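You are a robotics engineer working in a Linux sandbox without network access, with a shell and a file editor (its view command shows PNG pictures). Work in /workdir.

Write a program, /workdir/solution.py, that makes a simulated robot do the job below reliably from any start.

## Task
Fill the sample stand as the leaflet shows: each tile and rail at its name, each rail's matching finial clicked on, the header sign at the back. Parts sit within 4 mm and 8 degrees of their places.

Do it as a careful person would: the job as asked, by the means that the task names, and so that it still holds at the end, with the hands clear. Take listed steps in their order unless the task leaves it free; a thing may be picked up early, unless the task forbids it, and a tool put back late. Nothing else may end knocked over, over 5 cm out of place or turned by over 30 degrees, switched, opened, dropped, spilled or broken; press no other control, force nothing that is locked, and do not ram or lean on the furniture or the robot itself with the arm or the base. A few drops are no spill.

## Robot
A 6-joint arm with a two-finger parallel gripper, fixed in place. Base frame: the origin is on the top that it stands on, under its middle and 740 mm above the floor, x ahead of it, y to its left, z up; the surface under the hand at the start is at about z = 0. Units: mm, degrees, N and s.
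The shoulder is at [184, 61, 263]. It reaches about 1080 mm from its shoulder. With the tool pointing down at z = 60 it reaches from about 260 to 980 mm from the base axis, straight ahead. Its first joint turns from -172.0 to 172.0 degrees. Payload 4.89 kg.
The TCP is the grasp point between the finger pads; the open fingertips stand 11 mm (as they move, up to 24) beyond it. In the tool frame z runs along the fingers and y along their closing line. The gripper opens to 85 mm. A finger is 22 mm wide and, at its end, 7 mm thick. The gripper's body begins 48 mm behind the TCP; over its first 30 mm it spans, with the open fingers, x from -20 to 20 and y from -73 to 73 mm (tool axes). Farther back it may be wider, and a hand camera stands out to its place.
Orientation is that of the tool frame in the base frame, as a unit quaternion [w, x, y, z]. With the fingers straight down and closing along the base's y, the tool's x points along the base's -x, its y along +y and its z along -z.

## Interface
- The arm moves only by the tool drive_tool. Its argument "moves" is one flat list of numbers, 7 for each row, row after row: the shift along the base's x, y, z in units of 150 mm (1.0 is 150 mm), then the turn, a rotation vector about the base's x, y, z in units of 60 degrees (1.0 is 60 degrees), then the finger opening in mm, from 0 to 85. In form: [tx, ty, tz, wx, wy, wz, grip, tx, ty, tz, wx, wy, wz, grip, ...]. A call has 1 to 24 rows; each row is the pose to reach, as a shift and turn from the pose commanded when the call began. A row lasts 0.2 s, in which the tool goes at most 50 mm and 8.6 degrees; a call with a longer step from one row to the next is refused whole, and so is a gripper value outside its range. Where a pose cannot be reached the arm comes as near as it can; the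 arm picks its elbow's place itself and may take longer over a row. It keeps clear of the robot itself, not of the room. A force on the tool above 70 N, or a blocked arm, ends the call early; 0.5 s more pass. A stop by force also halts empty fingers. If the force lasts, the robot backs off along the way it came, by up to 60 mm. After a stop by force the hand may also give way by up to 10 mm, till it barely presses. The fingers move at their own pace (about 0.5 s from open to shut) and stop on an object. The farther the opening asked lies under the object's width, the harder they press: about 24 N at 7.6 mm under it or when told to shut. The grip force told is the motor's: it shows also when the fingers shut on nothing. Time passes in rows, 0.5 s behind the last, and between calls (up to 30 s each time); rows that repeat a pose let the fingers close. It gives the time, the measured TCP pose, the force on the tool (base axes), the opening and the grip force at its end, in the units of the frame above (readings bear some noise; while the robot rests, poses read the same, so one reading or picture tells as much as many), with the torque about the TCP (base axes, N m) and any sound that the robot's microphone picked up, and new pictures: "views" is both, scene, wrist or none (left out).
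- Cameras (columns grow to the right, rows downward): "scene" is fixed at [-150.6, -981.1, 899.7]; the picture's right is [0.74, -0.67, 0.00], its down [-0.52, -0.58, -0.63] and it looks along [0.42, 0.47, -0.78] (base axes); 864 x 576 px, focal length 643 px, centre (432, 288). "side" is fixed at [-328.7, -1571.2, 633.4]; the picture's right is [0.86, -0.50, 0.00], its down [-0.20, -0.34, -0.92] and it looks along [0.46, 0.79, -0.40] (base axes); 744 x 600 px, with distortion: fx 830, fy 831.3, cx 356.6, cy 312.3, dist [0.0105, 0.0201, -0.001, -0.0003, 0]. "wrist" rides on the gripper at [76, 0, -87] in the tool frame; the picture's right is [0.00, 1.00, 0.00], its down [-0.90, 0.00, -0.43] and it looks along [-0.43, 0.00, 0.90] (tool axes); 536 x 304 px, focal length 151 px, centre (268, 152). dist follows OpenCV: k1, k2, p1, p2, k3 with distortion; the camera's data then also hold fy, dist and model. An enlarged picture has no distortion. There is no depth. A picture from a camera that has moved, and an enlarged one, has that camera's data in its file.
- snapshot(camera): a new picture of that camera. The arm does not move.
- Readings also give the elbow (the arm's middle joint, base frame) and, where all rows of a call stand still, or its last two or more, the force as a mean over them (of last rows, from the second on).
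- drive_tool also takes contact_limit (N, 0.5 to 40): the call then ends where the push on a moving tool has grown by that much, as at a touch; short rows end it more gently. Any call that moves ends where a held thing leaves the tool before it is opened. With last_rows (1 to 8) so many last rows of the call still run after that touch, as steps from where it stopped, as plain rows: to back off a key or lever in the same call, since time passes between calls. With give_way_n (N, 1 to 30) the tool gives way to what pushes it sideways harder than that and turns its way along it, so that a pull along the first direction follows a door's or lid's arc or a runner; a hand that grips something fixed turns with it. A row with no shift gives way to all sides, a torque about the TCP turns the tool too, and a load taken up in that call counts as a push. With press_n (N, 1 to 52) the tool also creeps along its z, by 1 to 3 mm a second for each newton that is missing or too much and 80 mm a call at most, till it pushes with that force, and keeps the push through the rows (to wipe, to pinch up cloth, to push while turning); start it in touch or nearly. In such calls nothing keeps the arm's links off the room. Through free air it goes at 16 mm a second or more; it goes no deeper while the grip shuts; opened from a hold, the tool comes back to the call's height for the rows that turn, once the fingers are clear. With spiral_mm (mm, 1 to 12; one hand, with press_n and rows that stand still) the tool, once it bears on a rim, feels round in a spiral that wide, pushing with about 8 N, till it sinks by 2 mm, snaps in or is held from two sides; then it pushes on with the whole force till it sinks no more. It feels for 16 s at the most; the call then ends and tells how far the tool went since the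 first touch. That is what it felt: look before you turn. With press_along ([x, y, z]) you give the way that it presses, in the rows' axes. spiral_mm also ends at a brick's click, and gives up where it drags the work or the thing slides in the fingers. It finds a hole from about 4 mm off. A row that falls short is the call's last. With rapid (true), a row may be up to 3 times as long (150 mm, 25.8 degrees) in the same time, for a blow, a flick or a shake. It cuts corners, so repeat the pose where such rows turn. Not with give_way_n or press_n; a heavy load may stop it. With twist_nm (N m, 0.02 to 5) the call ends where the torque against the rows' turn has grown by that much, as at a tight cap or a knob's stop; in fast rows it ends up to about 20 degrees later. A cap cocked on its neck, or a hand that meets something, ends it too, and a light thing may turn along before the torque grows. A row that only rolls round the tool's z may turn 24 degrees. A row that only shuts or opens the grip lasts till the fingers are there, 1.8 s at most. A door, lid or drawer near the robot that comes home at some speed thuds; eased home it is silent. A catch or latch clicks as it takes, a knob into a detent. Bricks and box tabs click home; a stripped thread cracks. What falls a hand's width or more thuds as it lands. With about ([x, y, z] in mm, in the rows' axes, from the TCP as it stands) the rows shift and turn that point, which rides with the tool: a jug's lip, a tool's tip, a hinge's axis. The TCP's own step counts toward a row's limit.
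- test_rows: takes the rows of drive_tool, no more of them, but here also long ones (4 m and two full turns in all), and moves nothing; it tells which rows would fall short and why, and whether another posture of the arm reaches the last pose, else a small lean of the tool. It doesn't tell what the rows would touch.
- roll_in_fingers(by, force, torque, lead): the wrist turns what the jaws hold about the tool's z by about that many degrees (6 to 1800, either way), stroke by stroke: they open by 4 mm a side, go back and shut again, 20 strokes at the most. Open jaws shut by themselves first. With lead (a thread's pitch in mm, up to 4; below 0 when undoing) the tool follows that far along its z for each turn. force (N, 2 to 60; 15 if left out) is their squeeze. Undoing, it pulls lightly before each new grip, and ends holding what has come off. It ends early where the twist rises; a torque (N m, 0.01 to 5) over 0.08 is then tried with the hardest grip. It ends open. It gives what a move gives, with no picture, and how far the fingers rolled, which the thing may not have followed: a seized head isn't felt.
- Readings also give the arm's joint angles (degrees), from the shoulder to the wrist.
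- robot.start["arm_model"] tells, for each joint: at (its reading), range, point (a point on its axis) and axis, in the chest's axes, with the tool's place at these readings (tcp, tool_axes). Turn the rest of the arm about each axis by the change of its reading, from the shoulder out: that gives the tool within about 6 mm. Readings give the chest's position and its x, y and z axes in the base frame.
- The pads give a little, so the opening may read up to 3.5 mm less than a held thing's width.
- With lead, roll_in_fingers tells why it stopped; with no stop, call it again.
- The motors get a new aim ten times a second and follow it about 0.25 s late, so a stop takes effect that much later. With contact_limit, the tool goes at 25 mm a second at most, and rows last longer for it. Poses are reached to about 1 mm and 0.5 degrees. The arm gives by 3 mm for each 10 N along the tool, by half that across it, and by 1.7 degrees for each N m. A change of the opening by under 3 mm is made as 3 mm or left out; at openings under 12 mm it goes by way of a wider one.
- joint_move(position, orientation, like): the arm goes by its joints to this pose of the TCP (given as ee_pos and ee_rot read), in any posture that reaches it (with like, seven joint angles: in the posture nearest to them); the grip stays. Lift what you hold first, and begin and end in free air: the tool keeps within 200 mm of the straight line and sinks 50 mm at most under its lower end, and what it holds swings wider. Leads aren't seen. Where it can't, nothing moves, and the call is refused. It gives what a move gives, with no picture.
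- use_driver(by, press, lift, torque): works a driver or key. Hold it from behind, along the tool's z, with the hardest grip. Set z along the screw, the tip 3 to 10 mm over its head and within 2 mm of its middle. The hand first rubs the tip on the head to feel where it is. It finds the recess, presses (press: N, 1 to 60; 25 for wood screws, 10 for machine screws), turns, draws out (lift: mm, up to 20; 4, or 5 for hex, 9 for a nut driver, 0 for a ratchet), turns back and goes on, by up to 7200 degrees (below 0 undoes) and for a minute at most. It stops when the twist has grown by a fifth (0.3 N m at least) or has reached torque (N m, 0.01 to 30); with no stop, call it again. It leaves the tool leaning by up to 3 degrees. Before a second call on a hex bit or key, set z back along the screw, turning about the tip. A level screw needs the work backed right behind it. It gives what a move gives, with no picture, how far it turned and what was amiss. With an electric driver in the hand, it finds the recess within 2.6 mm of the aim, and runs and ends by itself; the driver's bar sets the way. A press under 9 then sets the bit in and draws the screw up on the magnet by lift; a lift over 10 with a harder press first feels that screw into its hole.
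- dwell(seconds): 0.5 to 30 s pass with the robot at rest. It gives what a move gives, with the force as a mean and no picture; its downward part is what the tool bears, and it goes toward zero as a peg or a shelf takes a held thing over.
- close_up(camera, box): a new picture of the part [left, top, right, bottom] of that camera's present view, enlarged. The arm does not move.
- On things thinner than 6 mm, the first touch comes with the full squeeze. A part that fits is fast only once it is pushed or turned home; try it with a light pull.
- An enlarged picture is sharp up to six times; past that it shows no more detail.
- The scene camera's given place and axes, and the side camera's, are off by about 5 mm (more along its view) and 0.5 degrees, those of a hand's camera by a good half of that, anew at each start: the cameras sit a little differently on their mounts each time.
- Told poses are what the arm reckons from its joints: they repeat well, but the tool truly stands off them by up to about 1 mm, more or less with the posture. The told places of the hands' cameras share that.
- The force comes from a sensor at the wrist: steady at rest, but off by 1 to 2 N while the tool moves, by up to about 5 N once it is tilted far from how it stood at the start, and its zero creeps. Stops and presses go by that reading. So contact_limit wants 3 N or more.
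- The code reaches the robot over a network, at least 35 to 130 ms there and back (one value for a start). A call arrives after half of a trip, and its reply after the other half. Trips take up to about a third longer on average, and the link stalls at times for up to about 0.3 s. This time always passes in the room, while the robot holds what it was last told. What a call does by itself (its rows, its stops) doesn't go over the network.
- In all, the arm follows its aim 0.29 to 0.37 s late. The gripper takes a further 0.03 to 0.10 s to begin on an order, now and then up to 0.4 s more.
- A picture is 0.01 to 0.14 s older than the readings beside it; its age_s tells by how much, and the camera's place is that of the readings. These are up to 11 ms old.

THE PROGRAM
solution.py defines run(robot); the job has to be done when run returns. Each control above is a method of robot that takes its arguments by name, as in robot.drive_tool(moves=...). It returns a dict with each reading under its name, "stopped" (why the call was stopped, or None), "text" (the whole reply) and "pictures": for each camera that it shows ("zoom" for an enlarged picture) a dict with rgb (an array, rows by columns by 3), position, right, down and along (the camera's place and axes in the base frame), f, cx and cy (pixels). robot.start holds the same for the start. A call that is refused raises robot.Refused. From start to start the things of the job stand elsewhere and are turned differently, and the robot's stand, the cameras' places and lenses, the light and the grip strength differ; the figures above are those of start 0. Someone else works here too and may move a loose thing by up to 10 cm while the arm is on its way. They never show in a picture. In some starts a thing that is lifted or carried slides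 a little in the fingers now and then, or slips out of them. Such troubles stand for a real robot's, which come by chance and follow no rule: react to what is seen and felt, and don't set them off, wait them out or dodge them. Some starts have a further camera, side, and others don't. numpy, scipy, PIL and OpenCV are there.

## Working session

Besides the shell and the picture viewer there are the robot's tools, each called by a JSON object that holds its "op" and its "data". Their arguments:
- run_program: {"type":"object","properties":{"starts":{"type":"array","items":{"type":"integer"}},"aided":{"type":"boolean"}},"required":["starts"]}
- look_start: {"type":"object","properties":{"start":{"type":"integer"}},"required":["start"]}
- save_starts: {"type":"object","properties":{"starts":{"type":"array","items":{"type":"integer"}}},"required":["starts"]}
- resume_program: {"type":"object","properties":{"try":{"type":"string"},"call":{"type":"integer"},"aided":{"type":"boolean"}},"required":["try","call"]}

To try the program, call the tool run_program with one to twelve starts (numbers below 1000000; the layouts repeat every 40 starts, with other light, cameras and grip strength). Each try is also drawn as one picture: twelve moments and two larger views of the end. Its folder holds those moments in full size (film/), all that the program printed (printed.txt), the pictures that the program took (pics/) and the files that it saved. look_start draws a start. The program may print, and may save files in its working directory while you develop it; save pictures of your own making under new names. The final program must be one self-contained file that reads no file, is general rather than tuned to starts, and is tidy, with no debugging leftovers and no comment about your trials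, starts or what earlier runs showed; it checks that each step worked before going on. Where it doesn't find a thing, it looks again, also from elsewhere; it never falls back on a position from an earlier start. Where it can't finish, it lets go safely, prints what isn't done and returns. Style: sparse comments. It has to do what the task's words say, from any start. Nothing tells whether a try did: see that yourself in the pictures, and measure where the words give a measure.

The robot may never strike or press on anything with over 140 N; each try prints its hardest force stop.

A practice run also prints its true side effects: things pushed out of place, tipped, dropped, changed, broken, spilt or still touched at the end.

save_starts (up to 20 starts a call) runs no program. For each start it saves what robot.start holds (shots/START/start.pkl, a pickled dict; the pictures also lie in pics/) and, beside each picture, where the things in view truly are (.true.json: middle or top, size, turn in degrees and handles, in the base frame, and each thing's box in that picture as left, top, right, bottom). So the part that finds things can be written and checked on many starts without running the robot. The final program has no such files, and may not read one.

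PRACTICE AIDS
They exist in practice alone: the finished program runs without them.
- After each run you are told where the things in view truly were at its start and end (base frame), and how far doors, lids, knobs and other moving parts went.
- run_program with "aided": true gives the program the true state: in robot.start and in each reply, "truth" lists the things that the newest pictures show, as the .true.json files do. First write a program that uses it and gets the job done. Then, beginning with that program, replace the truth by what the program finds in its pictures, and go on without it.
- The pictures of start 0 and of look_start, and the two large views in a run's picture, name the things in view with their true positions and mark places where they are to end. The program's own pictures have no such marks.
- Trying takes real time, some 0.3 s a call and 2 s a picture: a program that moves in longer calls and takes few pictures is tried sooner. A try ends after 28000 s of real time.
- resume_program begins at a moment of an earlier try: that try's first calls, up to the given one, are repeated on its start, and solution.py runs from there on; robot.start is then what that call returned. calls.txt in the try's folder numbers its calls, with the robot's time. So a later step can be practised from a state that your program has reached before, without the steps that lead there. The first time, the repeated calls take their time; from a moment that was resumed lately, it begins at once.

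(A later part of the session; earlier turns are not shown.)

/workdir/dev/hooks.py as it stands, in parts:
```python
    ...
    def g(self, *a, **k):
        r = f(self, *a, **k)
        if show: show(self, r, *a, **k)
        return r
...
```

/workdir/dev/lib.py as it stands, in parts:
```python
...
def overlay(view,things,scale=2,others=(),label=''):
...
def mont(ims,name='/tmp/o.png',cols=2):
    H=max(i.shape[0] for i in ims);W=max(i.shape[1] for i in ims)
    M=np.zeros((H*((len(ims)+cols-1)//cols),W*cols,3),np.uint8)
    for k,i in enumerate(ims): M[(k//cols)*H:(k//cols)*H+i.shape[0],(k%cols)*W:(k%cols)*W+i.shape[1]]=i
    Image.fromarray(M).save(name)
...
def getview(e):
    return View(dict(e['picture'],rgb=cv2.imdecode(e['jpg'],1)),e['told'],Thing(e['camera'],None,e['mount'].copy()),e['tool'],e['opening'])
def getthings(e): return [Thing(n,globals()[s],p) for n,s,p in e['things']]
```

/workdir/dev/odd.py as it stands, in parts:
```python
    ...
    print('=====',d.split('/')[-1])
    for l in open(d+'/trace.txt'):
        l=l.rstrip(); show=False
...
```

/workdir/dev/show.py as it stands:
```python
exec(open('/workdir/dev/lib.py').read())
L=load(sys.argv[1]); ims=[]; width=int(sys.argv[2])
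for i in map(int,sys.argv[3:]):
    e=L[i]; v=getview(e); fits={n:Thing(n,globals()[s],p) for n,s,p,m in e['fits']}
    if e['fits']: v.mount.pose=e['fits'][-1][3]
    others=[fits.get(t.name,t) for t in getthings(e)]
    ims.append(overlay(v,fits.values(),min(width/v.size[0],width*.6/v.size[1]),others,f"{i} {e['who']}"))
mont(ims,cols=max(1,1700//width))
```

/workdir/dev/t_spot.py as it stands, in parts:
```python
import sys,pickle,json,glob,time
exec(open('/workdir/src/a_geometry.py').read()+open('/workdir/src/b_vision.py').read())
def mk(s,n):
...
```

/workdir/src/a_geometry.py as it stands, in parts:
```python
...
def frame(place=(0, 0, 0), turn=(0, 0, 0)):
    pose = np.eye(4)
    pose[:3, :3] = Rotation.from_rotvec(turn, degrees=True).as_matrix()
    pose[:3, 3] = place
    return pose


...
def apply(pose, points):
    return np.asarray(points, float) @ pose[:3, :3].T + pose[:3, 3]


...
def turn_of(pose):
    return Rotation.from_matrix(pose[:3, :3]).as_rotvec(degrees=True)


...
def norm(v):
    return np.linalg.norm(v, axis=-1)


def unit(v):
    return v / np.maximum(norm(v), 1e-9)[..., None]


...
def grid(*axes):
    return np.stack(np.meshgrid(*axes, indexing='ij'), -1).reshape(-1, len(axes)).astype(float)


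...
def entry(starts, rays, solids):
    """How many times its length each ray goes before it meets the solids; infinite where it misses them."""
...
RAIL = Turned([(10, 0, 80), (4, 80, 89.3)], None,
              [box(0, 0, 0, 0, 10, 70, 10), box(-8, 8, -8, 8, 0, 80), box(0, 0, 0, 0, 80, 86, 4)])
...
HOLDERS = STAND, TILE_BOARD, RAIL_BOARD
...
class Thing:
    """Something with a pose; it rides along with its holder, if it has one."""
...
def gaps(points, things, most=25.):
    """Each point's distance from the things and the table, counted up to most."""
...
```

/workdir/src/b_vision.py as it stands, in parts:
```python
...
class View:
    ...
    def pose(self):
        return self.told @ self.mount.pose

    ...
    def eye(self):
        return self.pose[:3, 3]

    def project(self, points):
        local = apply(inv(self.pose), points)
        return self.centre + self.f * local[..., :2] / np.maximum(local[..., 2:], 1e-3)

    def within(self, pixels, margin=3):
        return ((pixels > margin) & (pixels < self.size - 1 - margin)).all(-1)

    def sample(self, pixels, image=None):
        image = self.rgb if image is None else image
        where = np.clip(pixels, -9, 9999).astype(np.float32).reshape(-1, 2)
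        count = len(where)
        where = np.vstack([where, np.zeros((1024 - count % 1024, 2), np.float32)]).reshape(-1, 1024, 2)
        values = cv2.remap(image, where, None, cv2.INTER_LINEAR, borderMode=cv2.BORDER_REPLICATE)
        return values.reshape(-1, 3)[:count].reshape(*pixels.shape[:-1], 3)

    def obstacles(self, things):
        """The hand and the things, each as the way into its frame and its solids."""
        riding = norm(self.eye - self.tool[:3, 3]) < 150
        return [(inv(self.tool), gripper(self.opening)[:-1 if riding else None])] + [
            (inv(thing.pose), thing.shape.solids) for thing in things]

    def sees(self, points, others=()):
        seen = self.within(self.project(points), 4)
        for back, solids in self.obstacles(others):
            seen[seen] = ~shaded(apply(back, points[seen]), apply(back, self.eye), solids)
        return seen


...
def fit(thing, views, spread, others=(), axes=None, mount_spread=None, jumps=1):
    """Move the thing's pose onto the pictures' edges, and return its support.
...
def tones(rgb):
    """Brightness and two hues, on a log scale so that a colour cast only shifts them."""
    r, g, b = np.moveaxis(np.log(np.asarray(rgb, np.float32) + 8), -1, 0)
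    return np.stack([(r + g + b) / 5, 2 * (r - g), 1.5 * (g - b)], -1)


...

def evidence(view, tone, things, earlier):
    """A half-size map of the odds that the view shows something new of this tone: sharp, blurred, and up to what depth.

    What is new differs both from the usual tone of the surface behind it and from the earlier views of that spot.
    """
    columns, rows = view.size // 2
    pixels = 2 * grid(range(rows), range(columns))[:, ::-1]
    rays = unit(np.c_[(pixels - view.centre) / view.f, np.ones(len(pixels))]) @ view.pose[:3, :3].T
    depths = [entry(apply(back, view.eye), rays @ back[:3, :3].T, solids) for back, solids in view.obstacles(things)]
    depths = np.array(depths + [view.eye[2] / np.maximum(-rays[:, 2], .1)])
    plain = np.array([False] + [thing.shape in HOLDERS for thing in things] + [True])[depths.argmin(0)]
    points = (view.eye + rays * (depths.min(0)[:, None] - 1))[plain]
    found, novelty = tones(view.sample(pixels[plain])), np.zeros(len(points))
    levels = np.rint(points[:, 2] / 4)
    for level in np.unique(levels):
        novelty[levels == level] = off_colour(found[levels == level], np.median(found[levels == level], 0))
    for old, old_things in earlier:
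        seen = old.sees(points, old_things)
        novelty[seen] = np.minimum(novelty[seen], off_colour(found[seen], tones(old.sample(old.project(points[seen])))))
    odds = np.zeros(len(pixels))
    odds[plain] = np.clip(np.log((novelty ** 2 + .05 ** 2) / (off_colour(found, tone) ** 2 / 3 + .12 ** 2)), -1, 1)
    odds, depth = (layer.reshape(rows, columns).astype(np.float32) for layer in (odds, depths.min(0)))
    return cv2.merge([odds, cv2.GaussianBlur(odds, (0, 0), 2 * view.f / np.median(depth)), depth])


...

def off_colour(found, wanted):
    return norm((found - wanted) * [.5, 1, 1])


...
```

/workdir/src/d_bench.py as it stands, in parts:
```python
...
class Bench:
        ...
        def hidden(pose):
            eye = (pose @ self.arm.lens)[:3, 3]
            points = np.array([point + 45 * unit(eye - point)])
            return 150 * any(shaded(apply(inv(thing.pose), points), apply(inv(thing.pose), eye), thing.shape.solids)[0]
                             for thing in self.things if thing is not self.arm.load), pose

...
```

View /tmp/o.png

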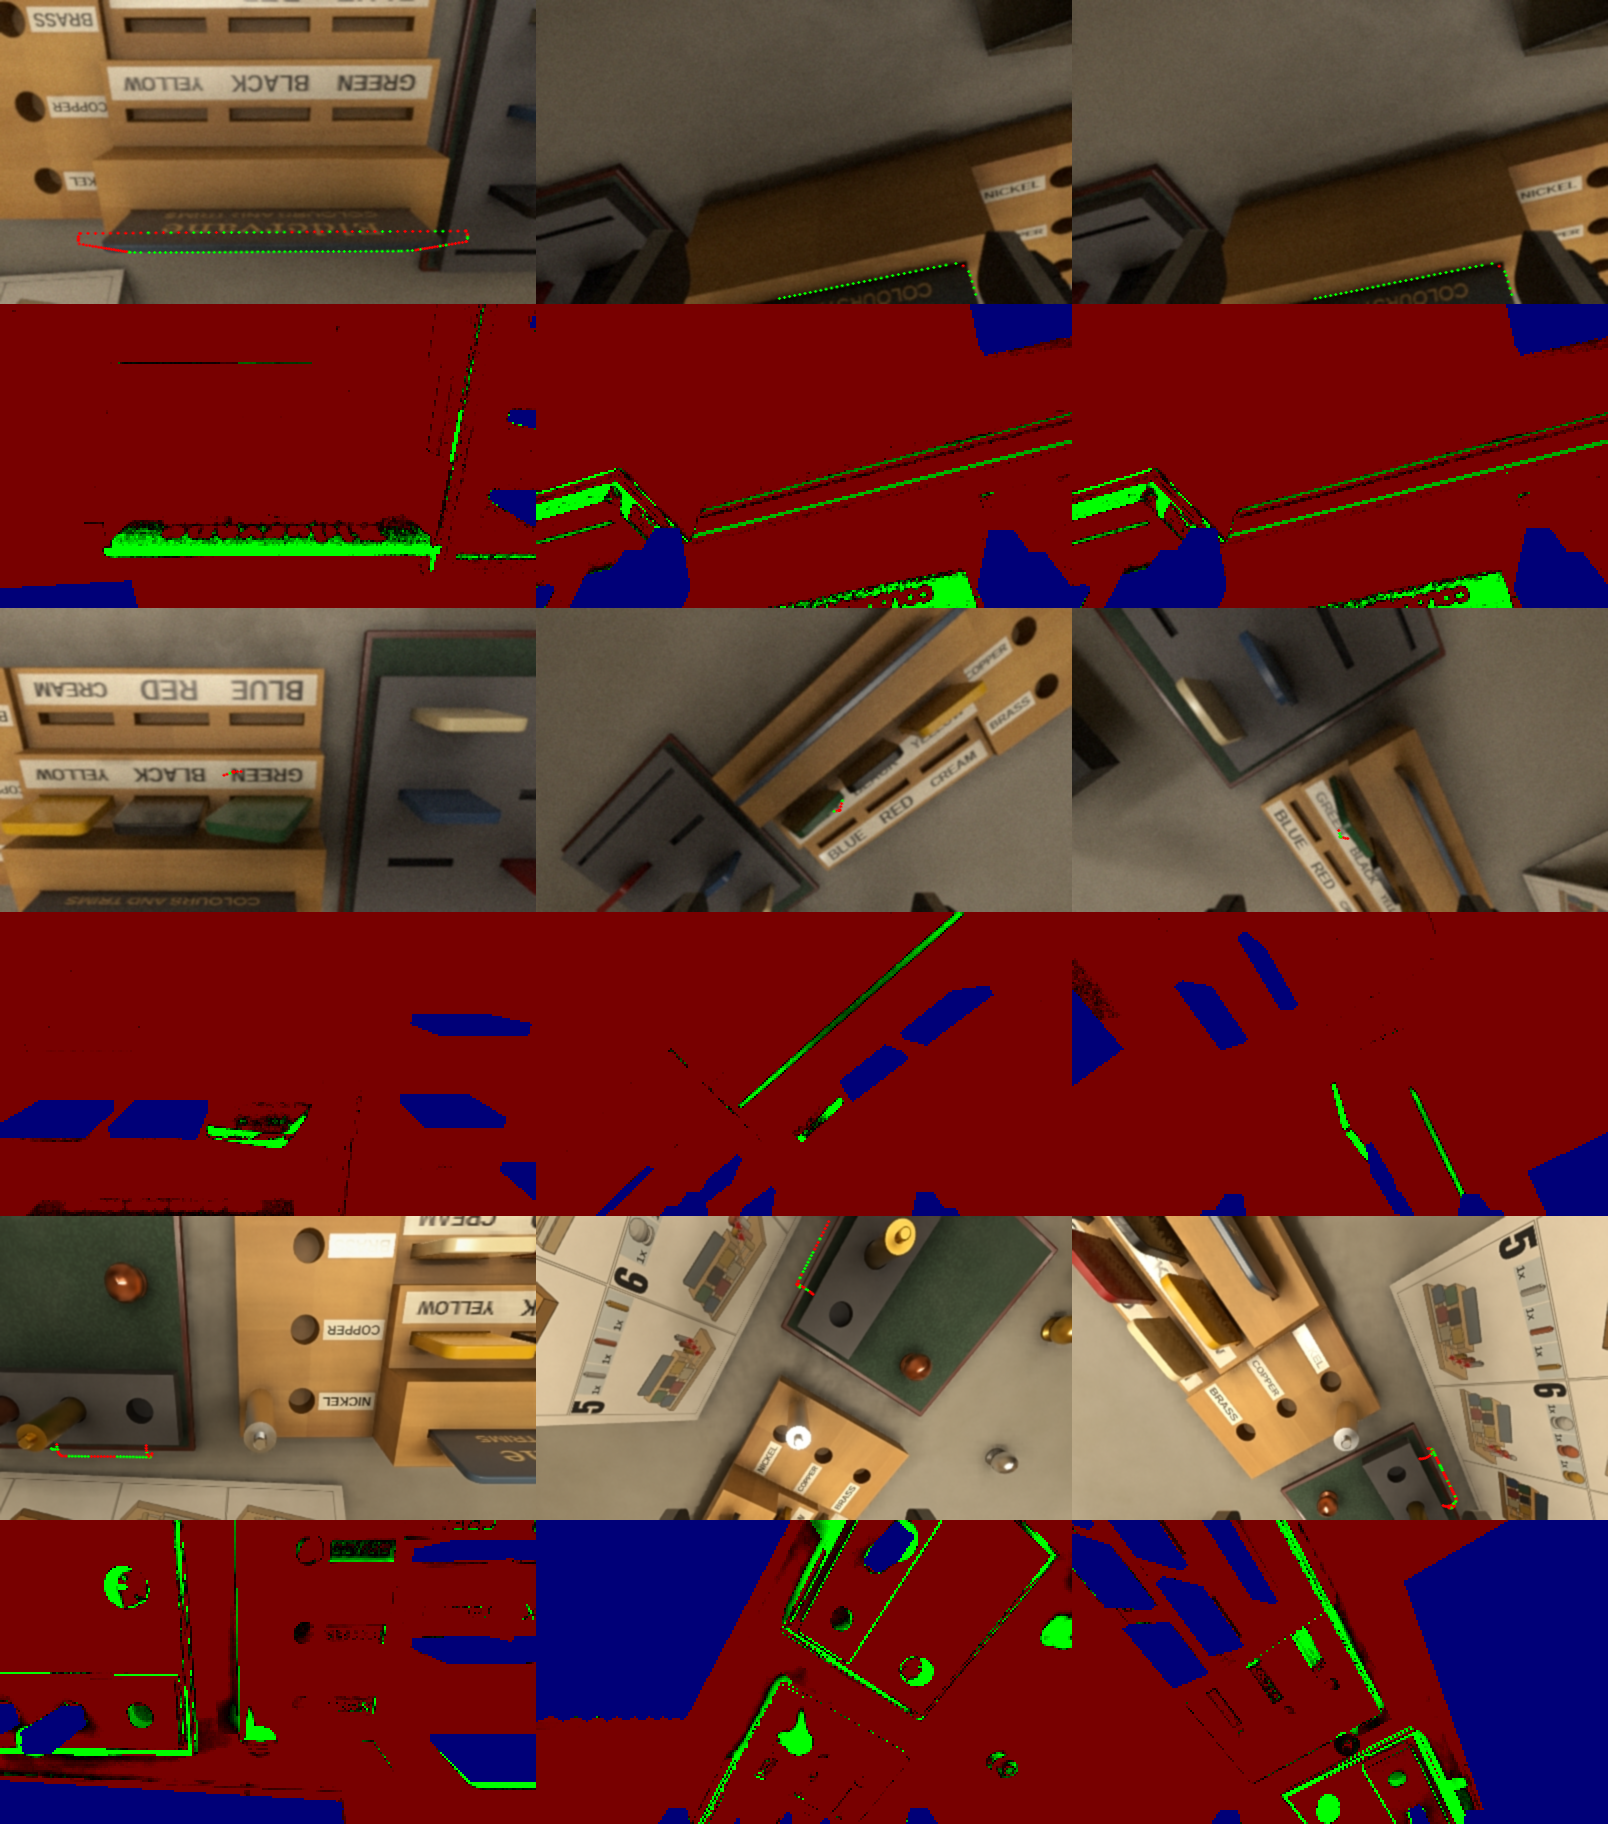

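```bash
cd /workdir; for d in runs/0*; do [ -f $d/trace.txt ] || continue; n=$(grep -c "left the tool" $d/trace.txt); s=$(grep -E "fetched .* o " $d/trace.txt | awk '{o=$NF; if (($0 ~ /tile/ && (o<7.6)) || ($0 ~ /sign/ && o<4.4) || ($0 ~ /rail/ && o<19) || ($0 ~ /finial/ && o<25.8)) printf "%s %s %s; ", $3,$4,o}'); echo "$d slips $n $s"; done; grep -B3 "left the tool" runs/01[0-4]*/trace.txt | cut -c1-200 | sed 's/runs\///; s/\/trace.txt//' | head -60
```

```text
runs/009_start6 slips 0 header sign -42.2; yellow tile -33.7; black tile -41.4; green tile -30.4; cream tile -34.4; red tile -37.7; blue tile -37.9; nickel rail -2.3; copper rail -3.6; brass rail 5.2; 
runs/010_start40 slips 0 nickel rail -0.5; copper rail -2.2; brass rail -1.5; nickel finial 3.2; copper finial -0.9; 
runs/010_start41 slips 0 header sign -37.5; yellow tile -29.6; black tile -36.3; green tile -25.4; cream tile -29.2; red tile -33.1; blue tile -33.0; nickel rail -1.9; copper rail -2.7; brass rail 5.6; nickel finial -5.6; copper finial 1.2; brass finial -45.4; 
runs/010_start54 slips 0 header sign -40.3; yellow tile -32.0; black tile -39.4; green tile -28.7; cream tile -32.0; red tile -35.8; blue tile -36.1; nickel rail -1.4; copper rail -2.7; brass rail 5.6; nickel finial -0.3; 
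runs/010_start65 slips 3 header sign -37.8; yellow tile -29.3; black tile -36.4; green tile -25.8; cream tile -29.1; red tile -33.0; blue tile -33.0; nickel rail -1.7; copper rail -2.6; brass rail 6.1; 
runs/010_start74 slips 0 header sign -32.2; yellow tile -23.7; black tile -30.5; green tile -19.8; cream tile -22.5; red tile -27.6; blue tile -26.8; nickel rail 2.9; copper rail -4.6; brass rail -7.2; nickel finial -40.6; 
runs/010_start75 slips 0 header sign -36.3; yellow tile -27.0; black tile -34.8; green tile -23.3; cream tile -26.6; red tile -31.2; blue tile -30.8; nickel rail 1.5; copper rail -2.5; brass rail 7.3; nickel finial -5.3; copper finial -5.9; brass finial -5.8; 
runs/012_start54 slips 0 
runs/012_start65 slips 0 
runs/013_start40 slips 0 
runs/013_start53 slips 1 
runs/013_start54 slips 0 
runs/013_start58 slips 0 
runs/013_start66 slips 0 
runs/013_start74 slips 0 
runs/013_start76 slips 1 
runs/013_start79 slips 1 
runs/014_start42 slips 0 copper rail 8.1; 
runs/014_start53 slips 1 
runs/014_start58 slips 0 
runs/014_start66 slips 0 
runs/014_start74 slips 0 
runs/014_start79 slips 2 green tile 5.7; 
010_start65-[359] seated copper rail True [0.15 0.12 0.22] yaw 29.9 up [-0.19  0.28]
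010_start65-[362]  fit fetch brass rail v[83] 0.92 d[-0.27 -0.09 -0.09] [0.03 0.19 0.  ]
010_start65-[368] fetched brass rail o 20.1 lean [-0.27  0.24  0.  ] roll 6 6.1
010_start65:[371]   stop: stopped in row 8: the held thing left the tool; the commanded pose is now the measured one [ 377.1 -280.3  135.2] F [ 0.  -0.9 -0.9] o 0.0
010_start65:brass rail: the arm stopped on its way: stopped in row 8: the held thing left the tool; the commanded pose is now the measured one
010_start65:Not done: the arm stopped on its way: stopped in row 8: the held thing left the tool; the commanded pose is now the measured one
--
013_start53-[194] sits yellow tile stand True [0.06 0.03 1.07] yaw 0.1 up [-0.38  0.11] 1.00 TRUE [515.0, -317.0, 70.0] yaw -178.0 tilt 0
013_start53-[194] plan black tile to stand width (8, 22) tcp in part [ 0.   -0.   75.18] [-0.  0. -1.] lean [ 0.26  0.   -0.  ] roll -36 room 21.5
013_start53-[199]  fit fetch black tile v[43] 0.88 d[-0.63  0.36  0.14] [ 0.39 -0.04  0.18]
013_start53:[205]   stop: stopped in row 3: the held thing left the tool; the commande [ 777.9 -365.1  122.4] F [-0.2  0.8 -0.8] o 0.0
--
013_start76-[135] sits yellow tile stand True [0.06 0.03 0.38] yaw -0.0 up [0.19 0.19] 1.00 TRUE [455.0, -304.0, 70.0] yaw 180.0 tilt 0
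013_start76-[135] plan black tile to stand width (8, 22) tcp in part [ 0.   -0.   75.18] [-0.  0. -1.] lean [ 0.29  0.17 -0.  ] roll -39 room 24.6
013_start76-[140]  fit fetch black tile v[27] 0.88 d[-0.37  0.88  0.05] [ 0.46 -0.03  0.1 ]
013_start76:[146]   stop: stopped in row 3: the held thing left the tool; the commande [ 727.4 -364.8  121.7] F [-0.2  0.1 -0.4] o 0.0
--
013_start79-[340] plan brass rail to stand width (20, 34) tcp in part [-0.   -0.   80.02] [ 0.  0. -1.] lean [ 0.07  0.16 -0.  ] roll -2 room 25.0
013_start79-[345]  fit fetch brass rail v[81] 0.90 d[ 0.22 -0.44  0.08] [0.18 0.05 0.  ]
013_start79-[351] fetched brass rail o 19.5
013_start79:[353]   stop: stopped in row 9: the held thing left the tool; the commande [ 262.9 -619.3  135.3] F [-0.5 -0.2 -0.4] o 0.0
--
014_start53-[387] plan blue tile to table width (54, 68) tcp in part [ 0.   17.03 48.  ] [-0. -1.  0.] lean [ 0.85 -0.25  0.  ] roll -28 room 1.9
014_start53-[398]  fit fetch blue tile v[61] 0.66 d[-0.04  0.04 -0.05] [0.05 0.06 0.01]
014_start53-[404] fetched blue tile o 54.0
014_start53:[408]   stop: stopped in row 16: the held thing left the tool; the command [ 586.7 -108.7  109.9] F [ 0.5  0.5 -0.6] o 0.0
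--
014_start79-[649] sight green tile True over seat [-0.12 -0.56 39.71] yaw -0.0 up [-0.37  0.47] 1.00 lean [15.38 -0.32  0.  ] roll 13
014_start79-[651]   stop: stopped in row 6: the force on the tool changed by as much a [ 303.7 -359.3  130.5] F [0.7 0.7 1.6] o 5.1
014_start79-[651] sunk to 23.4
014_start79:[656]   stop: stopped in row 15: the held thing left the tool; the command [ 303.4 -358.2  144.4] F [0.9 0.7 0.2] o 0.0
--
014_start79-[4051]  fit sight stand v[485] 0.00 d[ 0.26 -0.16  0.05] [ 0.   -0.01 -0.05]
014_start79-[4051] sight nickel finial False over seat [-0.14 -0.03 32.  ] yaw 0.2 up [ 0.11 -0.05] 1.00 lean [-44.05 -11.26   0.  ] roll -1
014_start79-[4056]  fit review stand v[486] 0.77 d[-0.31  0.03  0.12] [-0.01  0.03  0.01]
014_start79:[4064]   stop: stopped in row 9: the held thing left the tool; the commande [  59.6 -519.6  154.3] F [-0.1  0.1  0.7] o 0.0
```

```bash
cd /workdir; grep -n "green tile" runs/014_start79/trace.txt | grep " fit " | sed -n 1,12p | cut -c1-150; python3 dev/show.py 14:79 560 95 96 97 98 99 100 101 102
```

```text
156:[629]  fit fetch green tile v[97] 0.70 d[-0.07  0.46  0.01] [-0.05  0.   -0.04]
160:[641]  fit sight green tile v[98, 99] 0.57 d[ 1.04 -0.07 -0.13] [-0.31 -0.56  0.23]
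161:[641]  fit sight green tile v[98, 99] 0.60 d[ 1.19 -0.17 -0.09] [-0.42 -0.78  0.25]
167:[649]  fit sight green tile v[100, 101] 0.50 d[ 0.57 -0.4   1.6 ] [-0.38 -0.4   0.06]
168:[649]  fit sight green tile v[100, 101] 0.48 d[ 0.98 -0.56  1.98] [-0.55 -1.12  0.12]
175:[664]  fit sits green tile v[102] 0.34 d[-0.03 -0.07 -0.36] [-0.33  0.3  -0.  ]
205:[820]  fit examine green tile v[115] 0.31 d[ 4.13 -2.08  0.21] [ 2.69 -2.31 -0.43]
207:[824]  fit examine green tile v[116] 0.35 d[ 2.86 -3.56  1.24] [ 0.67 -0.15 -2.04]
208:[830]  fit examine green tile v[116, 117] 0.38 d[ 2.28 -1.68 -0.22] [-0.15 -0.94 -5.  ]
210:[839]  fit examine green tile v[118] 0.64 d[-0.4   3.27 -0.15] [ 4.3  -0.52  1.57]
211:[845]  fit examine green tile v[118, 119] 0.44 d[-4.05  0.29  0.51] [ 0.24  3.82 -0.12]
632:[2402]  fit examine green tile v[300] 0.00 d[-0.6  -0.87  1.54] [-2.69 -0.03 -2.05]
```

View /tmp/o.png

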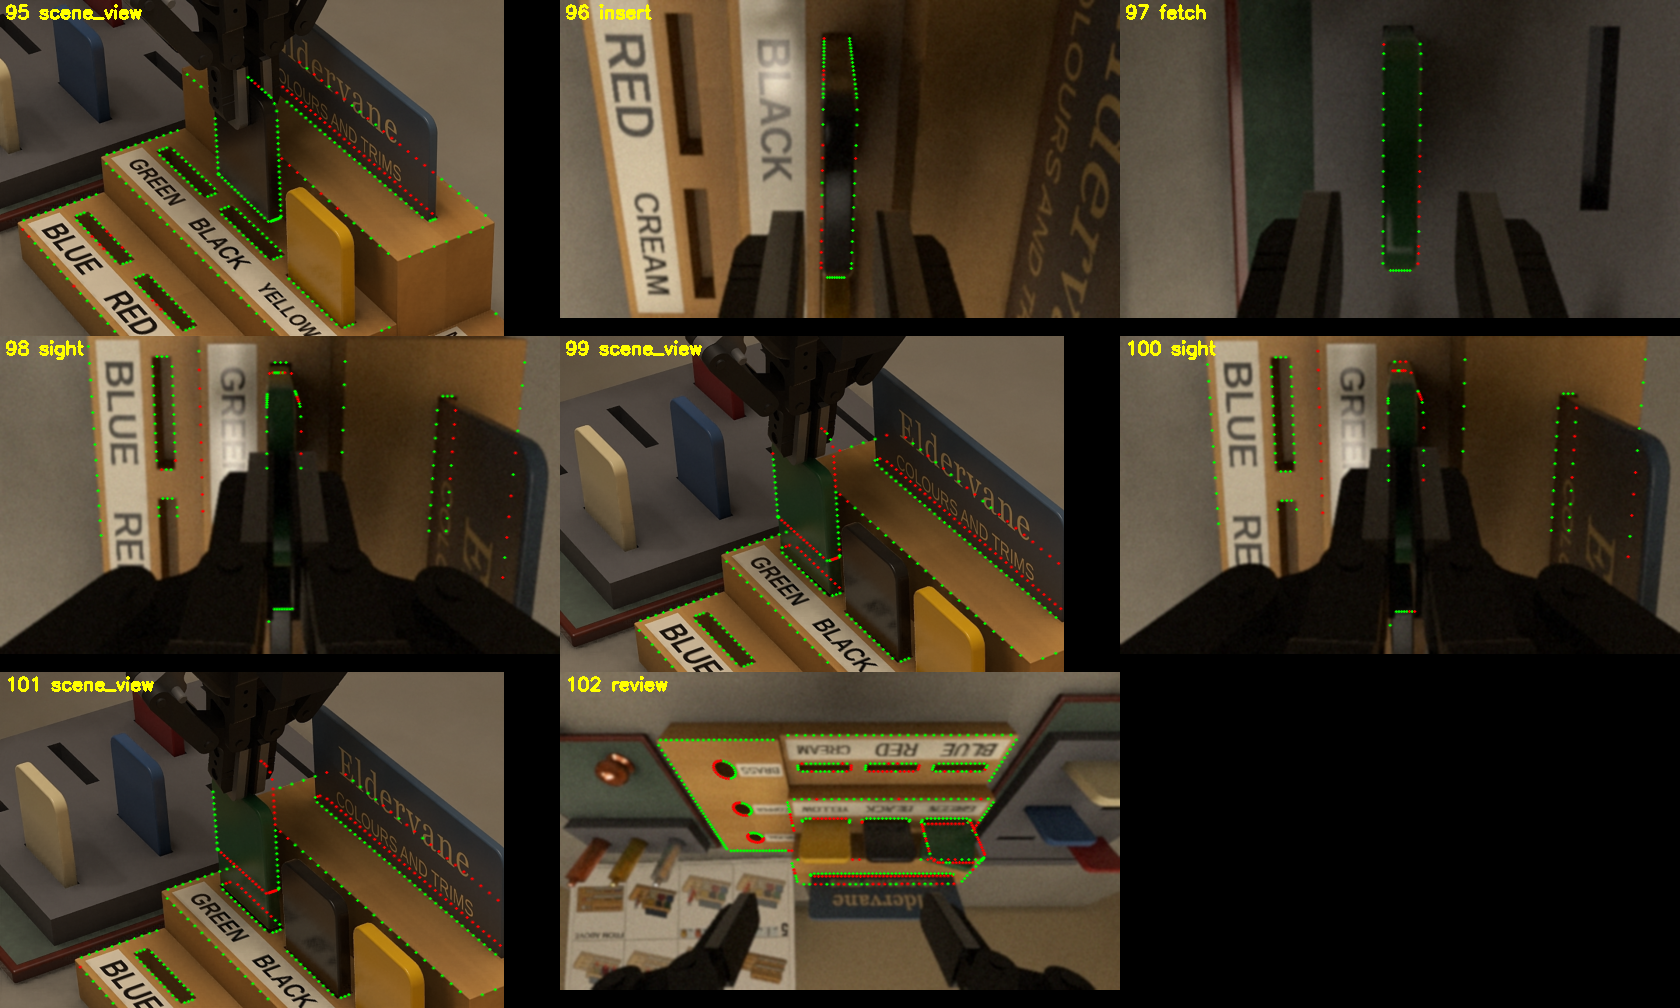

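```bash
cd /workdir; python3 - <<'EOF'
import re,glob,numpy as np
for d in sorted(glob.glob('runs/01[2-4]*')):
    for l in open(d+'/trace.txt'):
        m=re.search(r'fit sight (.*) v\[.*?\] ([\d.]+) d\[(.*?)\] \[(.*?)\]',l)
        if m and 'stand' not in m[1] and 'board' not in m[1]:
            dd=np.array(m[3].split(),float); rr=np.array(m[4].split(),float)
            if abs(dd).max()>3 or abs(rr).max()>2.5: print(d[5:],l.rstrip()[:130])
EOF
grep -v "^     " runs/014_start42/trace.txt | grep -A22 "plan copper rail" | cut -c1-170 | grep -v "fit s.* stand" | head -24
```

```text
013_start53 [162]  fit sight header sign v[34, 35] 0.77 d[-15.64   1.21   0.42] [ 0.86  0.19 -0.19]
013_start53 [428]  fit sight green tile v[71, 72] 0.59 d[ 0.12  0.74 -4.26] [ 0.49  0.31 -0.02]
013_start53 [428]  fit sight green tile v[71, 72] 0.63 d[ 0.11  0.93 -4.55] [ 0.49 -0.04 -0.51]
013_start58 [113]  fit sight header sign v[20, 21] 0.72 d[-13.29   0.85  -0.24] [0.7  0.41 0.07]
013_start58 [251]  fit sight red tile v[42, 43] 0.73 d[ 0.66  0.56 -0.99] [ 0.36 -2.85 -0.4 ]
013_start74 [158]  fit sight header sign v[31, 32] 0.86 d[ 0.64  0.63 -3.72] [ 0.65 -0.13  0.24]
013_start74 [334]  fit sight copper rail v[63, 64] 0.69 d[  1.95  -1.23 -17.86] [ 0.12 -1.54 -0.  ]
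013_start79 [219]  fit sight green tile v[56, 57] 0.88 d[-1.12  0.09 -6.49] [ 0.06  1.55 -0.43]
014_start58 [215]  fit sight yellow tile v[30, 31] 0.90 d[-0.24 -0.07 -7.01] [-0.13 -0.24  0.01]
014_start58 [243]  fit sight black tile v[36, 37] 0.76 d[ 0.39  0.09 -3.54] [-0.05 -0.09  0.24]
014_start58 [291]  fit sight cream tile v[44, 45] 0.88 d[ 1.04 -0.09 -3.18] [-0.17  0.15  0.02]
014_start66 [361]  fit sight blue tile v[51, 52] 0.87 d[ 2.03  0.02 -3.61] [-0.06 -0.35  0.12]
014_start66 [445]  fit sight blue tile v[61, 62] 0.92 d[-3.66 -0.07  4.66] [-0.    0.4  -0.22]
014_start74 [287]  fit sight green tile v[40, 41] 0.82 d[-0.07  0.05 -5.67] [ 0.21 -0.11  0.35]
[347] plan copper rail to stand width (20, 34) tcp in part [-0.   -0.   80.02] [ 0.  0. -1.] lean [ 0.07  0.2  -0.  ] roll -3 room 14.7
[354]  fit fetch copper rail v[56] 0.84 d[ 0.09  0.11 -0.06] [0.17 0.1  0.  ]
[359] fetched copper rail o 8.1
[366]  fit sight copper rail v[57, 58] 0.59 d[-0.08 -0.59  0.2 ] [0.02 0.25 0.  ]
[366]  fit sight copper rail v[57, 58] 0.54 d[ 0.04 -0.56  0.42] [0.06 0.12 0.  ]
[366] sight copper rail True over seat [-0.37 -0.41 46.77] yaw -0.2 up [-0.06 -0.03] 1.00 lean [-0.07  0.08  0.  ] roll 2
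[369]   stop: stopped in row 6: the force on the tool changed by as much a [ 406.  -300.9  120.1] F [ 0.2 -0.4  1.2] o 8.1
[369] sunk to 30.2
[374]  fit sight copper rail v[59, 60] 0.52 d[ 0.   -0.27  0.34] [-0.26  0.04 -0.  ]
[374]  fit sight copper rail v[59, 60] 0.54 d[-0.2  -0.29 -0.24] [-0.28  0.18 -0.  ]
[374] sight copper rail True over seat [ 0.24 -0.47 46.13] yaw 0.2 up [-0.05  0.26] 1.00 lean [-0.14  0.22  0.  ] roll 2
[376]   stop: stopped in row 6: the force on the tool changed by as much a [ 405.8 -300.6  120.1] F [0.8 0.  1.2] o 8.1
[376] sunk to 30.5
[381]  fit sight copper rail v[61, 62] 0.52 d[ 0.01 -0.22 -0.46] [-0.12 -0.04 -0.  ]
[381]  fit sight copper rail v[61, 62] 0.59 d[-0.22 -0.26 -1.2 ] [-0.17  0.18 -0.  ]
[381] sight copper rail True over seat [-0.09  0.05 44.5 ] yaw -0.3 up [ 0.21 -0.07] 1.00 lean [-0.48  0.02  0.  ] roll 2
[383]   stop: stopped in row 6: the force on the tool changed by as much a [ 406.1 -300.7  120. ] F [ 0.2 -0.1  1.7] o 8.1
--
[515] plan copper rail to stand width (20, 34) tcp in part [-13.07   0.    74.64] [ 0.5   0.   -0.87] lean [37.77 45.58 -0.  ] roll 7 room 1.5
[530]  fit fetch copper rail v[81] 0.69 d[ 0.2  -0.48 -0.36] [-0.28 -0.04  0.  ]
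[535] fetched copper rail o 19.6
[541]  fit sight copper rail v[82, 83] 0.58 d[-0.53 -0.25 -0.16] [-0.14  0.39 -0.01]
[541]  fit sight copper rail v[82, 83] 0.60 d[-0.52 -0.33 -0.12] [-0.26  0.37 -0.03]
[541] sight copper rail True over seat [-1.01 -0.57 45.7 ] yaw -0.0 up [ 0.56 -0.02] 1.00 lean [-25.92 -15.16   0.  ] roll 2
```

```bash
cd /workdir; cp -r src /tmp/src_v3; python3 - <<'EOF'
import re
p='src/b_vision.py'; s=open(p).read()
a=s.index('def evidence('); b=s.index('def off_colour(')
new='''def contours(rgb, valid):
    """The strength (0 to 1) of the edges in each of eight directions."""
    image = np.log(rgb + 20)
    dx, dy = (cv2.Sobel(image, cv2.CV_32F, *order) / 8 for order in ((1, 0), (0, 1)))
    slopes = np.dstack([norm(dx * np.cos(t) + dy * np.sin(t)) for t in np.arange(8) * np.pi / 8])
    slopes = np.maximum(slopes - np.roll(slopes, 4, 2) - .01, 0)
    return slopes / (slopes + .04) * cv2.erode(valid.astype(np.uint8), np.ones((3, 3)))[..., None]


class Changes:
    """Half-size maps of what is new in a view, as against the known things and the earlier views of the same spots.

    odds tells where the tone is more like the wanted one than like what was there, edges where there are new edges.
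    """

    def __init__(self, view, tone, things, earlier):
        self.view, size = view, view.size[::-1] // 2
        pixels = 2 * grid(*map(range, size))[:, ::-1]
        rays = unit(np.c_[(pixels - view.centre) / view.f, np.ones(len(pixels))]) @ view.pose[:3, :3].T
        depths = [entry(apply(back, view.eye), rays @ back[:3, :3].T, solids) for back, solids in view.obstacles(things)]
        depths = np.array(depths + [view.eye[2] / np.maximum(-rays[:, 2], .1)])
        plain = np.array([False] + [thing.shape in HOLDERS for thing in things] + [True])[depths.argmin(0)].reshape(size)
        self.depth = depths.min(0).reshape(size)
        points = view.eye + rays.reshape(*size, 3) * (self.depth[..., None] - 1)
        rgb, levels = view.sample(pixels).reshape(*size, 3), np.rint(points[..., 2] / 4)
        found, novelty = tones(rgb), np.zeros(size)
        for level in np.unique(levels[plain]):
            same = plain & (levels == level)
            novelty[same] = off_colour(found[same], np.median(found[same], 0))
        known = contours(np.dstack([np.float32(3 * points[..., 2])] * 3), plain)
        for old, old_things in earlier:
            seen, before = plain.copy(), old.sample(old.project(points))
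            seen[plain] = old.sees(points[plain], old_things)
            novelty[seen] = np.minimum(novelty, off_colour(found, tones(before)))[seen]
            known = np.maximum(known, contours(before, seen))
        self.odds = plain * np.clip(np.log((novelty ** 2 + .05 ** 2) / (off_colour(found, tone) ** 2 / 3 + .12 ** 2)), -1, 1)
        self.scale = view.f / 2 / np.median(self.depth)
        known = cv2.dilate(np.float32(known), np.ones((2 * int(1.5 * self.scale + 1) + 1,) * 2))
        self.edges = np.float32(np.maximum(contours(rgb, plain) - 1.2 * known, 0))

    def soften(self, blur):
        """Spread the maps over about so many mm."""
        width = blur * self.scale
        edges = cv2.dilate(self.edges, cv2.getStructuringElement(cv2.MORPH_ELLIPSE, (2 * int(width + 1) + 1,) * 2))
        self.soft = cv2.GaussianBlur(np.float32(np.dstack([edges - .25, self.odds])), (0, 0), width / 2)

    def read(self, points, layers):
        """The soft maps' values at the points, or 0 where they are hidden. The last layer holds the odds."""
        pixels = self.view.project(points)
        column, row = np.moveaxis(np.clip(np.rint(pixels / 2), 0, self.view.size // 2 - 1).astype(int), -1, 0)
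        shown = self.view.within(pixels) & (norm(points - self.view.eye) < self.depth[row, column] + 3)
        return self.soft[row, column, layers] * shown


class Search:
    """Random trials for the pose of a tile, rail or sign that lies anyhow."""

    def __init__(self, part, views, things, earlier):
        self.shape, self.views, self.things = part.shape, views, [thing for thing in things if thing is not part]
        self.maps = [Changes(view, part.tone, self.things, earlier) for view in views]
        shape, shares = part.shape, np.linspace(-.42, .42, 7)
        self.probes = grid(shares[1::2] * shape.width, [0], shares * shape.height)
        if shape is RAIL:
            turns = np.radians(np.arange(15, 360, 30))
            rim = [(x, 0, z * 80 - 4.6, 0, 0, 11) for x in (-10, 10) for z in shares]
            rim += [(10 * np.cos(t), 10 * np.sin(t), z, -6 * np.sin(t), 6 * np.cos(t), 0) for t in turns for z in (-44.6, 35.4)]
        else:
            rim = [(x * shape.width, 0, z * shape.height, 0, 0, shape.height / 7) for x in (-.5, .5) for z in shares]
            rim += [(x * shape.width, 0, z * shape.height, shape.width / 7, 0, 0) for z in (-.5, .5) for x in shares]
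        self.rim, self.along = np.hsplit(np.array(rim), 2)
        self.out = np.sign(self.rim) * (self.along == 0)

    def score(self, places, turns):
        """How well each trial's outline lies on new edges, and its face on the part's tone."""
        total, shape = 0, self.shape
        for changes in self.maps:
            view, axes = changes.view, turns.transpose(0, 2, 1).copy()
            sight = unit(view.eye - places)
            if shape is RAIL:
                axes[:, 0] = unit(np.cross(sight, axes[:, 2]))
                axes[:, 1] = np.cross(axes[:, 2], axes[:, 0])
            facing = (axes * sight[:, None]).sum(2)
            rim, weight = self.rim + np.zeros((len(places), 1, 1)), 1
            if shape is RAIL:
                weight = (self.rim[:, 1] >= 0) | (self.rim[:, 2] * facing[:, 2:] > 0)
            else:
                rim[..., 1] = -np.sign(facing @ self.out.T * facing[:, 1:2]) * shape.thickness / 2
            points = places[:, None] + rim @ axes
            step = view.project(points + self.along @ axes) - view.project(points)
            layers = np.rint(np.arctan2(step[..., 1], step[..., 0]) * 8 / np.pi + 4).astype(int) % 8
            lengths = np.sqrt(norm(step) * norm(view.eye - places)[:, None] / view.f * norm(self.along)) * weight
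            total += 2 * (changes.read(points, layers) * lengths).sum(1) / norm(self.along).sum()
            area = abs(facing) @ (shape.thickness / np.array([np.inf, shape.thickness, shape.height]))
            total += WEIGHT * (area + .08) * changes.read(places[:, None] + self.probes @ axes, -1).mean(1)
        return total / len(self.maps)

    def soften(self, blur):
        for changes in self.maps:
            changes.soften(blur)

    def merit(self, pose):
        self.soften(1)
        return self.score(apply(pose, [self.shape.middle]), pose[None, :3, :3])[0]

    def guesses(self, centre, half):
        """The likeliest poses round the centre, each with its merit."""
        random, size = np.random.default_rng(0), 24000
        self.soften(8)
        points = random.uniform([-half, -half, 0], [half, half, 150], (20 * size, 3)) + centre * [1, 1, 0]
        odds = sum(changes.read(points, -1) + changes.read(points[:, None], np.arange(8)).max(1) for changes in self.maps)
        odds = np.exp(1.5 * odds - points[:, 2] / 80) * (gaps(points, self.things) > 2)
        places = random.choice(points, size, p=odds / odds.sum())
        angles = np.c_[random.uniform(0, 360, size), random.uniform(-60, 150, size).clip(0, 90), random.uniform(0, 360, size)]
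        angles[::2, 2] = 0
        turns = Rotation.from_euler('ZXY', angles, degrees=True).as_matrix()
        scores = self.score(places, turns)
        for keep, spread in ((800, 12), (400, 9), (200, 7), (120, 5), (60, 4), (40, 3), (24, 2), (16, 1)):
            self.soften(.7 * spread)
            best = np.repeat(np.argsort(-scores)[:keep], size // keep)
            noise = random.normal(size=(len(best), 6)) * spread * (random.random((len(best), 6)) < .6)
            places = places[best] + noise[:, :3]
            turns = Rotation.from_rotvec(noise[:, 3:] * 2, degrees=True).as_matrix() @ turns[best]
            scores = self.score(places, turns)
            best = scores.reshape(keep, -1).argmax(1) + np.arange(keep) * (size // keep)
            places, turns, scores = places[best], turns[best], scores[best]
        found = []
        for place, turn in zip(places, turns):
            trial = Thing('trial', self.shape, frame(place, turn_of(turn)) @ frame(-self.shape.middle))
            shown = fit(trial, self.views, [2, 2, 2, 3, 3, 3], self.things, jumps=2)
            found.append((shown + self.merit(trial.pose), trial.pose))
        return sorted(found, key=first, reverse=True)


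WEIGHT = .4


'''
open(p,'w').write(s[:a]+new+s[b:])
EOF
cat > dev/t_search.py <<'EOF'
exec(open('/workdir/dev/lib.py').read())
import functools
load=functools.lru_cache(2)(load)
def case(run, idx):
    L=load(run); e=L[idx]
    name,shape,tone,centre,half=e['scan']
    views=[getview(L[i]) for i in (idx-2,idx-1,idx)]
    things=getthings(e)
    earlier=[(getview(L[i]),[Thing(n,globals()[s],p) for n,s,p in th]) for i,th in e['earlier']]
    part=Thing(name,globals()[shape]); part.tone=tone
    truth=[t for k in (idx-2,idx-1,idx) for t in (L[k]['truth'] or []) if all(w in t['name'] for w in name.split())]
    return part,views,things,earlier,centre,half,truth
if len(sys.argv)>1:
    ims=[]; args=sys.argv[1:]
    if args[0].isdigit():
        r=int(args[0]); args=[]
        for d in sorted(glob.glob(f'/workdir/runs/{r:03d}_*')):
            st=d.split('start')[-1]; seen=set()
            for m in re.finditer(r'scan (\w+ (?:tile|rail|sign)) (\d+) \[(.*?)\] 150 TRUE (\[.*?\])',open(d+'/trace.txt').read()):
                if (m[1],m[4]) not in seen: args.append(f'{r}:{st}:{m[2]}')
                seen.add((m[1],m[4]))
        args=args[int(sys.argv[2])::2] if len(sys.argv)>2 else args
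    for a in args:
        run,idx=a.rsplit(':',1)
        part,views,things,earlier,centre,half,truth=case(run,int(idx))
        t=time.time(); s=Search(part,views,things,earlier); g=s.guesses(centre,half); tr=np.array(truth[-1]['centre'])
        out=[]
        for m,p in g:
            c=apply(p,part.shape.middle)
            if all(norm(c-o[2])>15 for o in out): out.append((m,s.merit(p),c))
        print(a,part.name,tr,truth[-1]['tilt'],f't{time.time()-t:.0f}',' | '.join(f'{m:.2f} {e:.2f} d{norm(c-tr):.0f}' for m,e,c in out[:3]),flush=True)
        for v in views: ims.append(overlay(v,[Thing('x',part.shape,g[0][1])],1,things))
        for m in s.maps:
            o=m.odds; im=np.dstack([m.edges.max(2)*255,m.edges.max(2)*255+np.clip(o,0,1)*100,(o==0)*120]).clip(0,255).astype(np.uint8)
            ims.append(cv2.resize(im,None,fx=2,fy=2,interpolation=cv2.INTER_NEAREST))
    mont(ims[:18],cols=3)
EOF
python3 dev/t_search.py 14:79:49 14:79:105 14:53:77
```

```text
14:79:49 header sign [ 359. -425.  112.] 2 t27 0.79 0.10 d182 | 0.65 0.02 d193 | 0.60 -0.12 d184
14:79:105 green tile [ 304. -358.   77.] 21 t24 0.69 0.16 d186 | 0.66 0.15 d187 | 0.58 0.18 d176
14:53:77 nickel rail [ 383. -372.   79.] 0 t32 1.13 0.36 d4
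```

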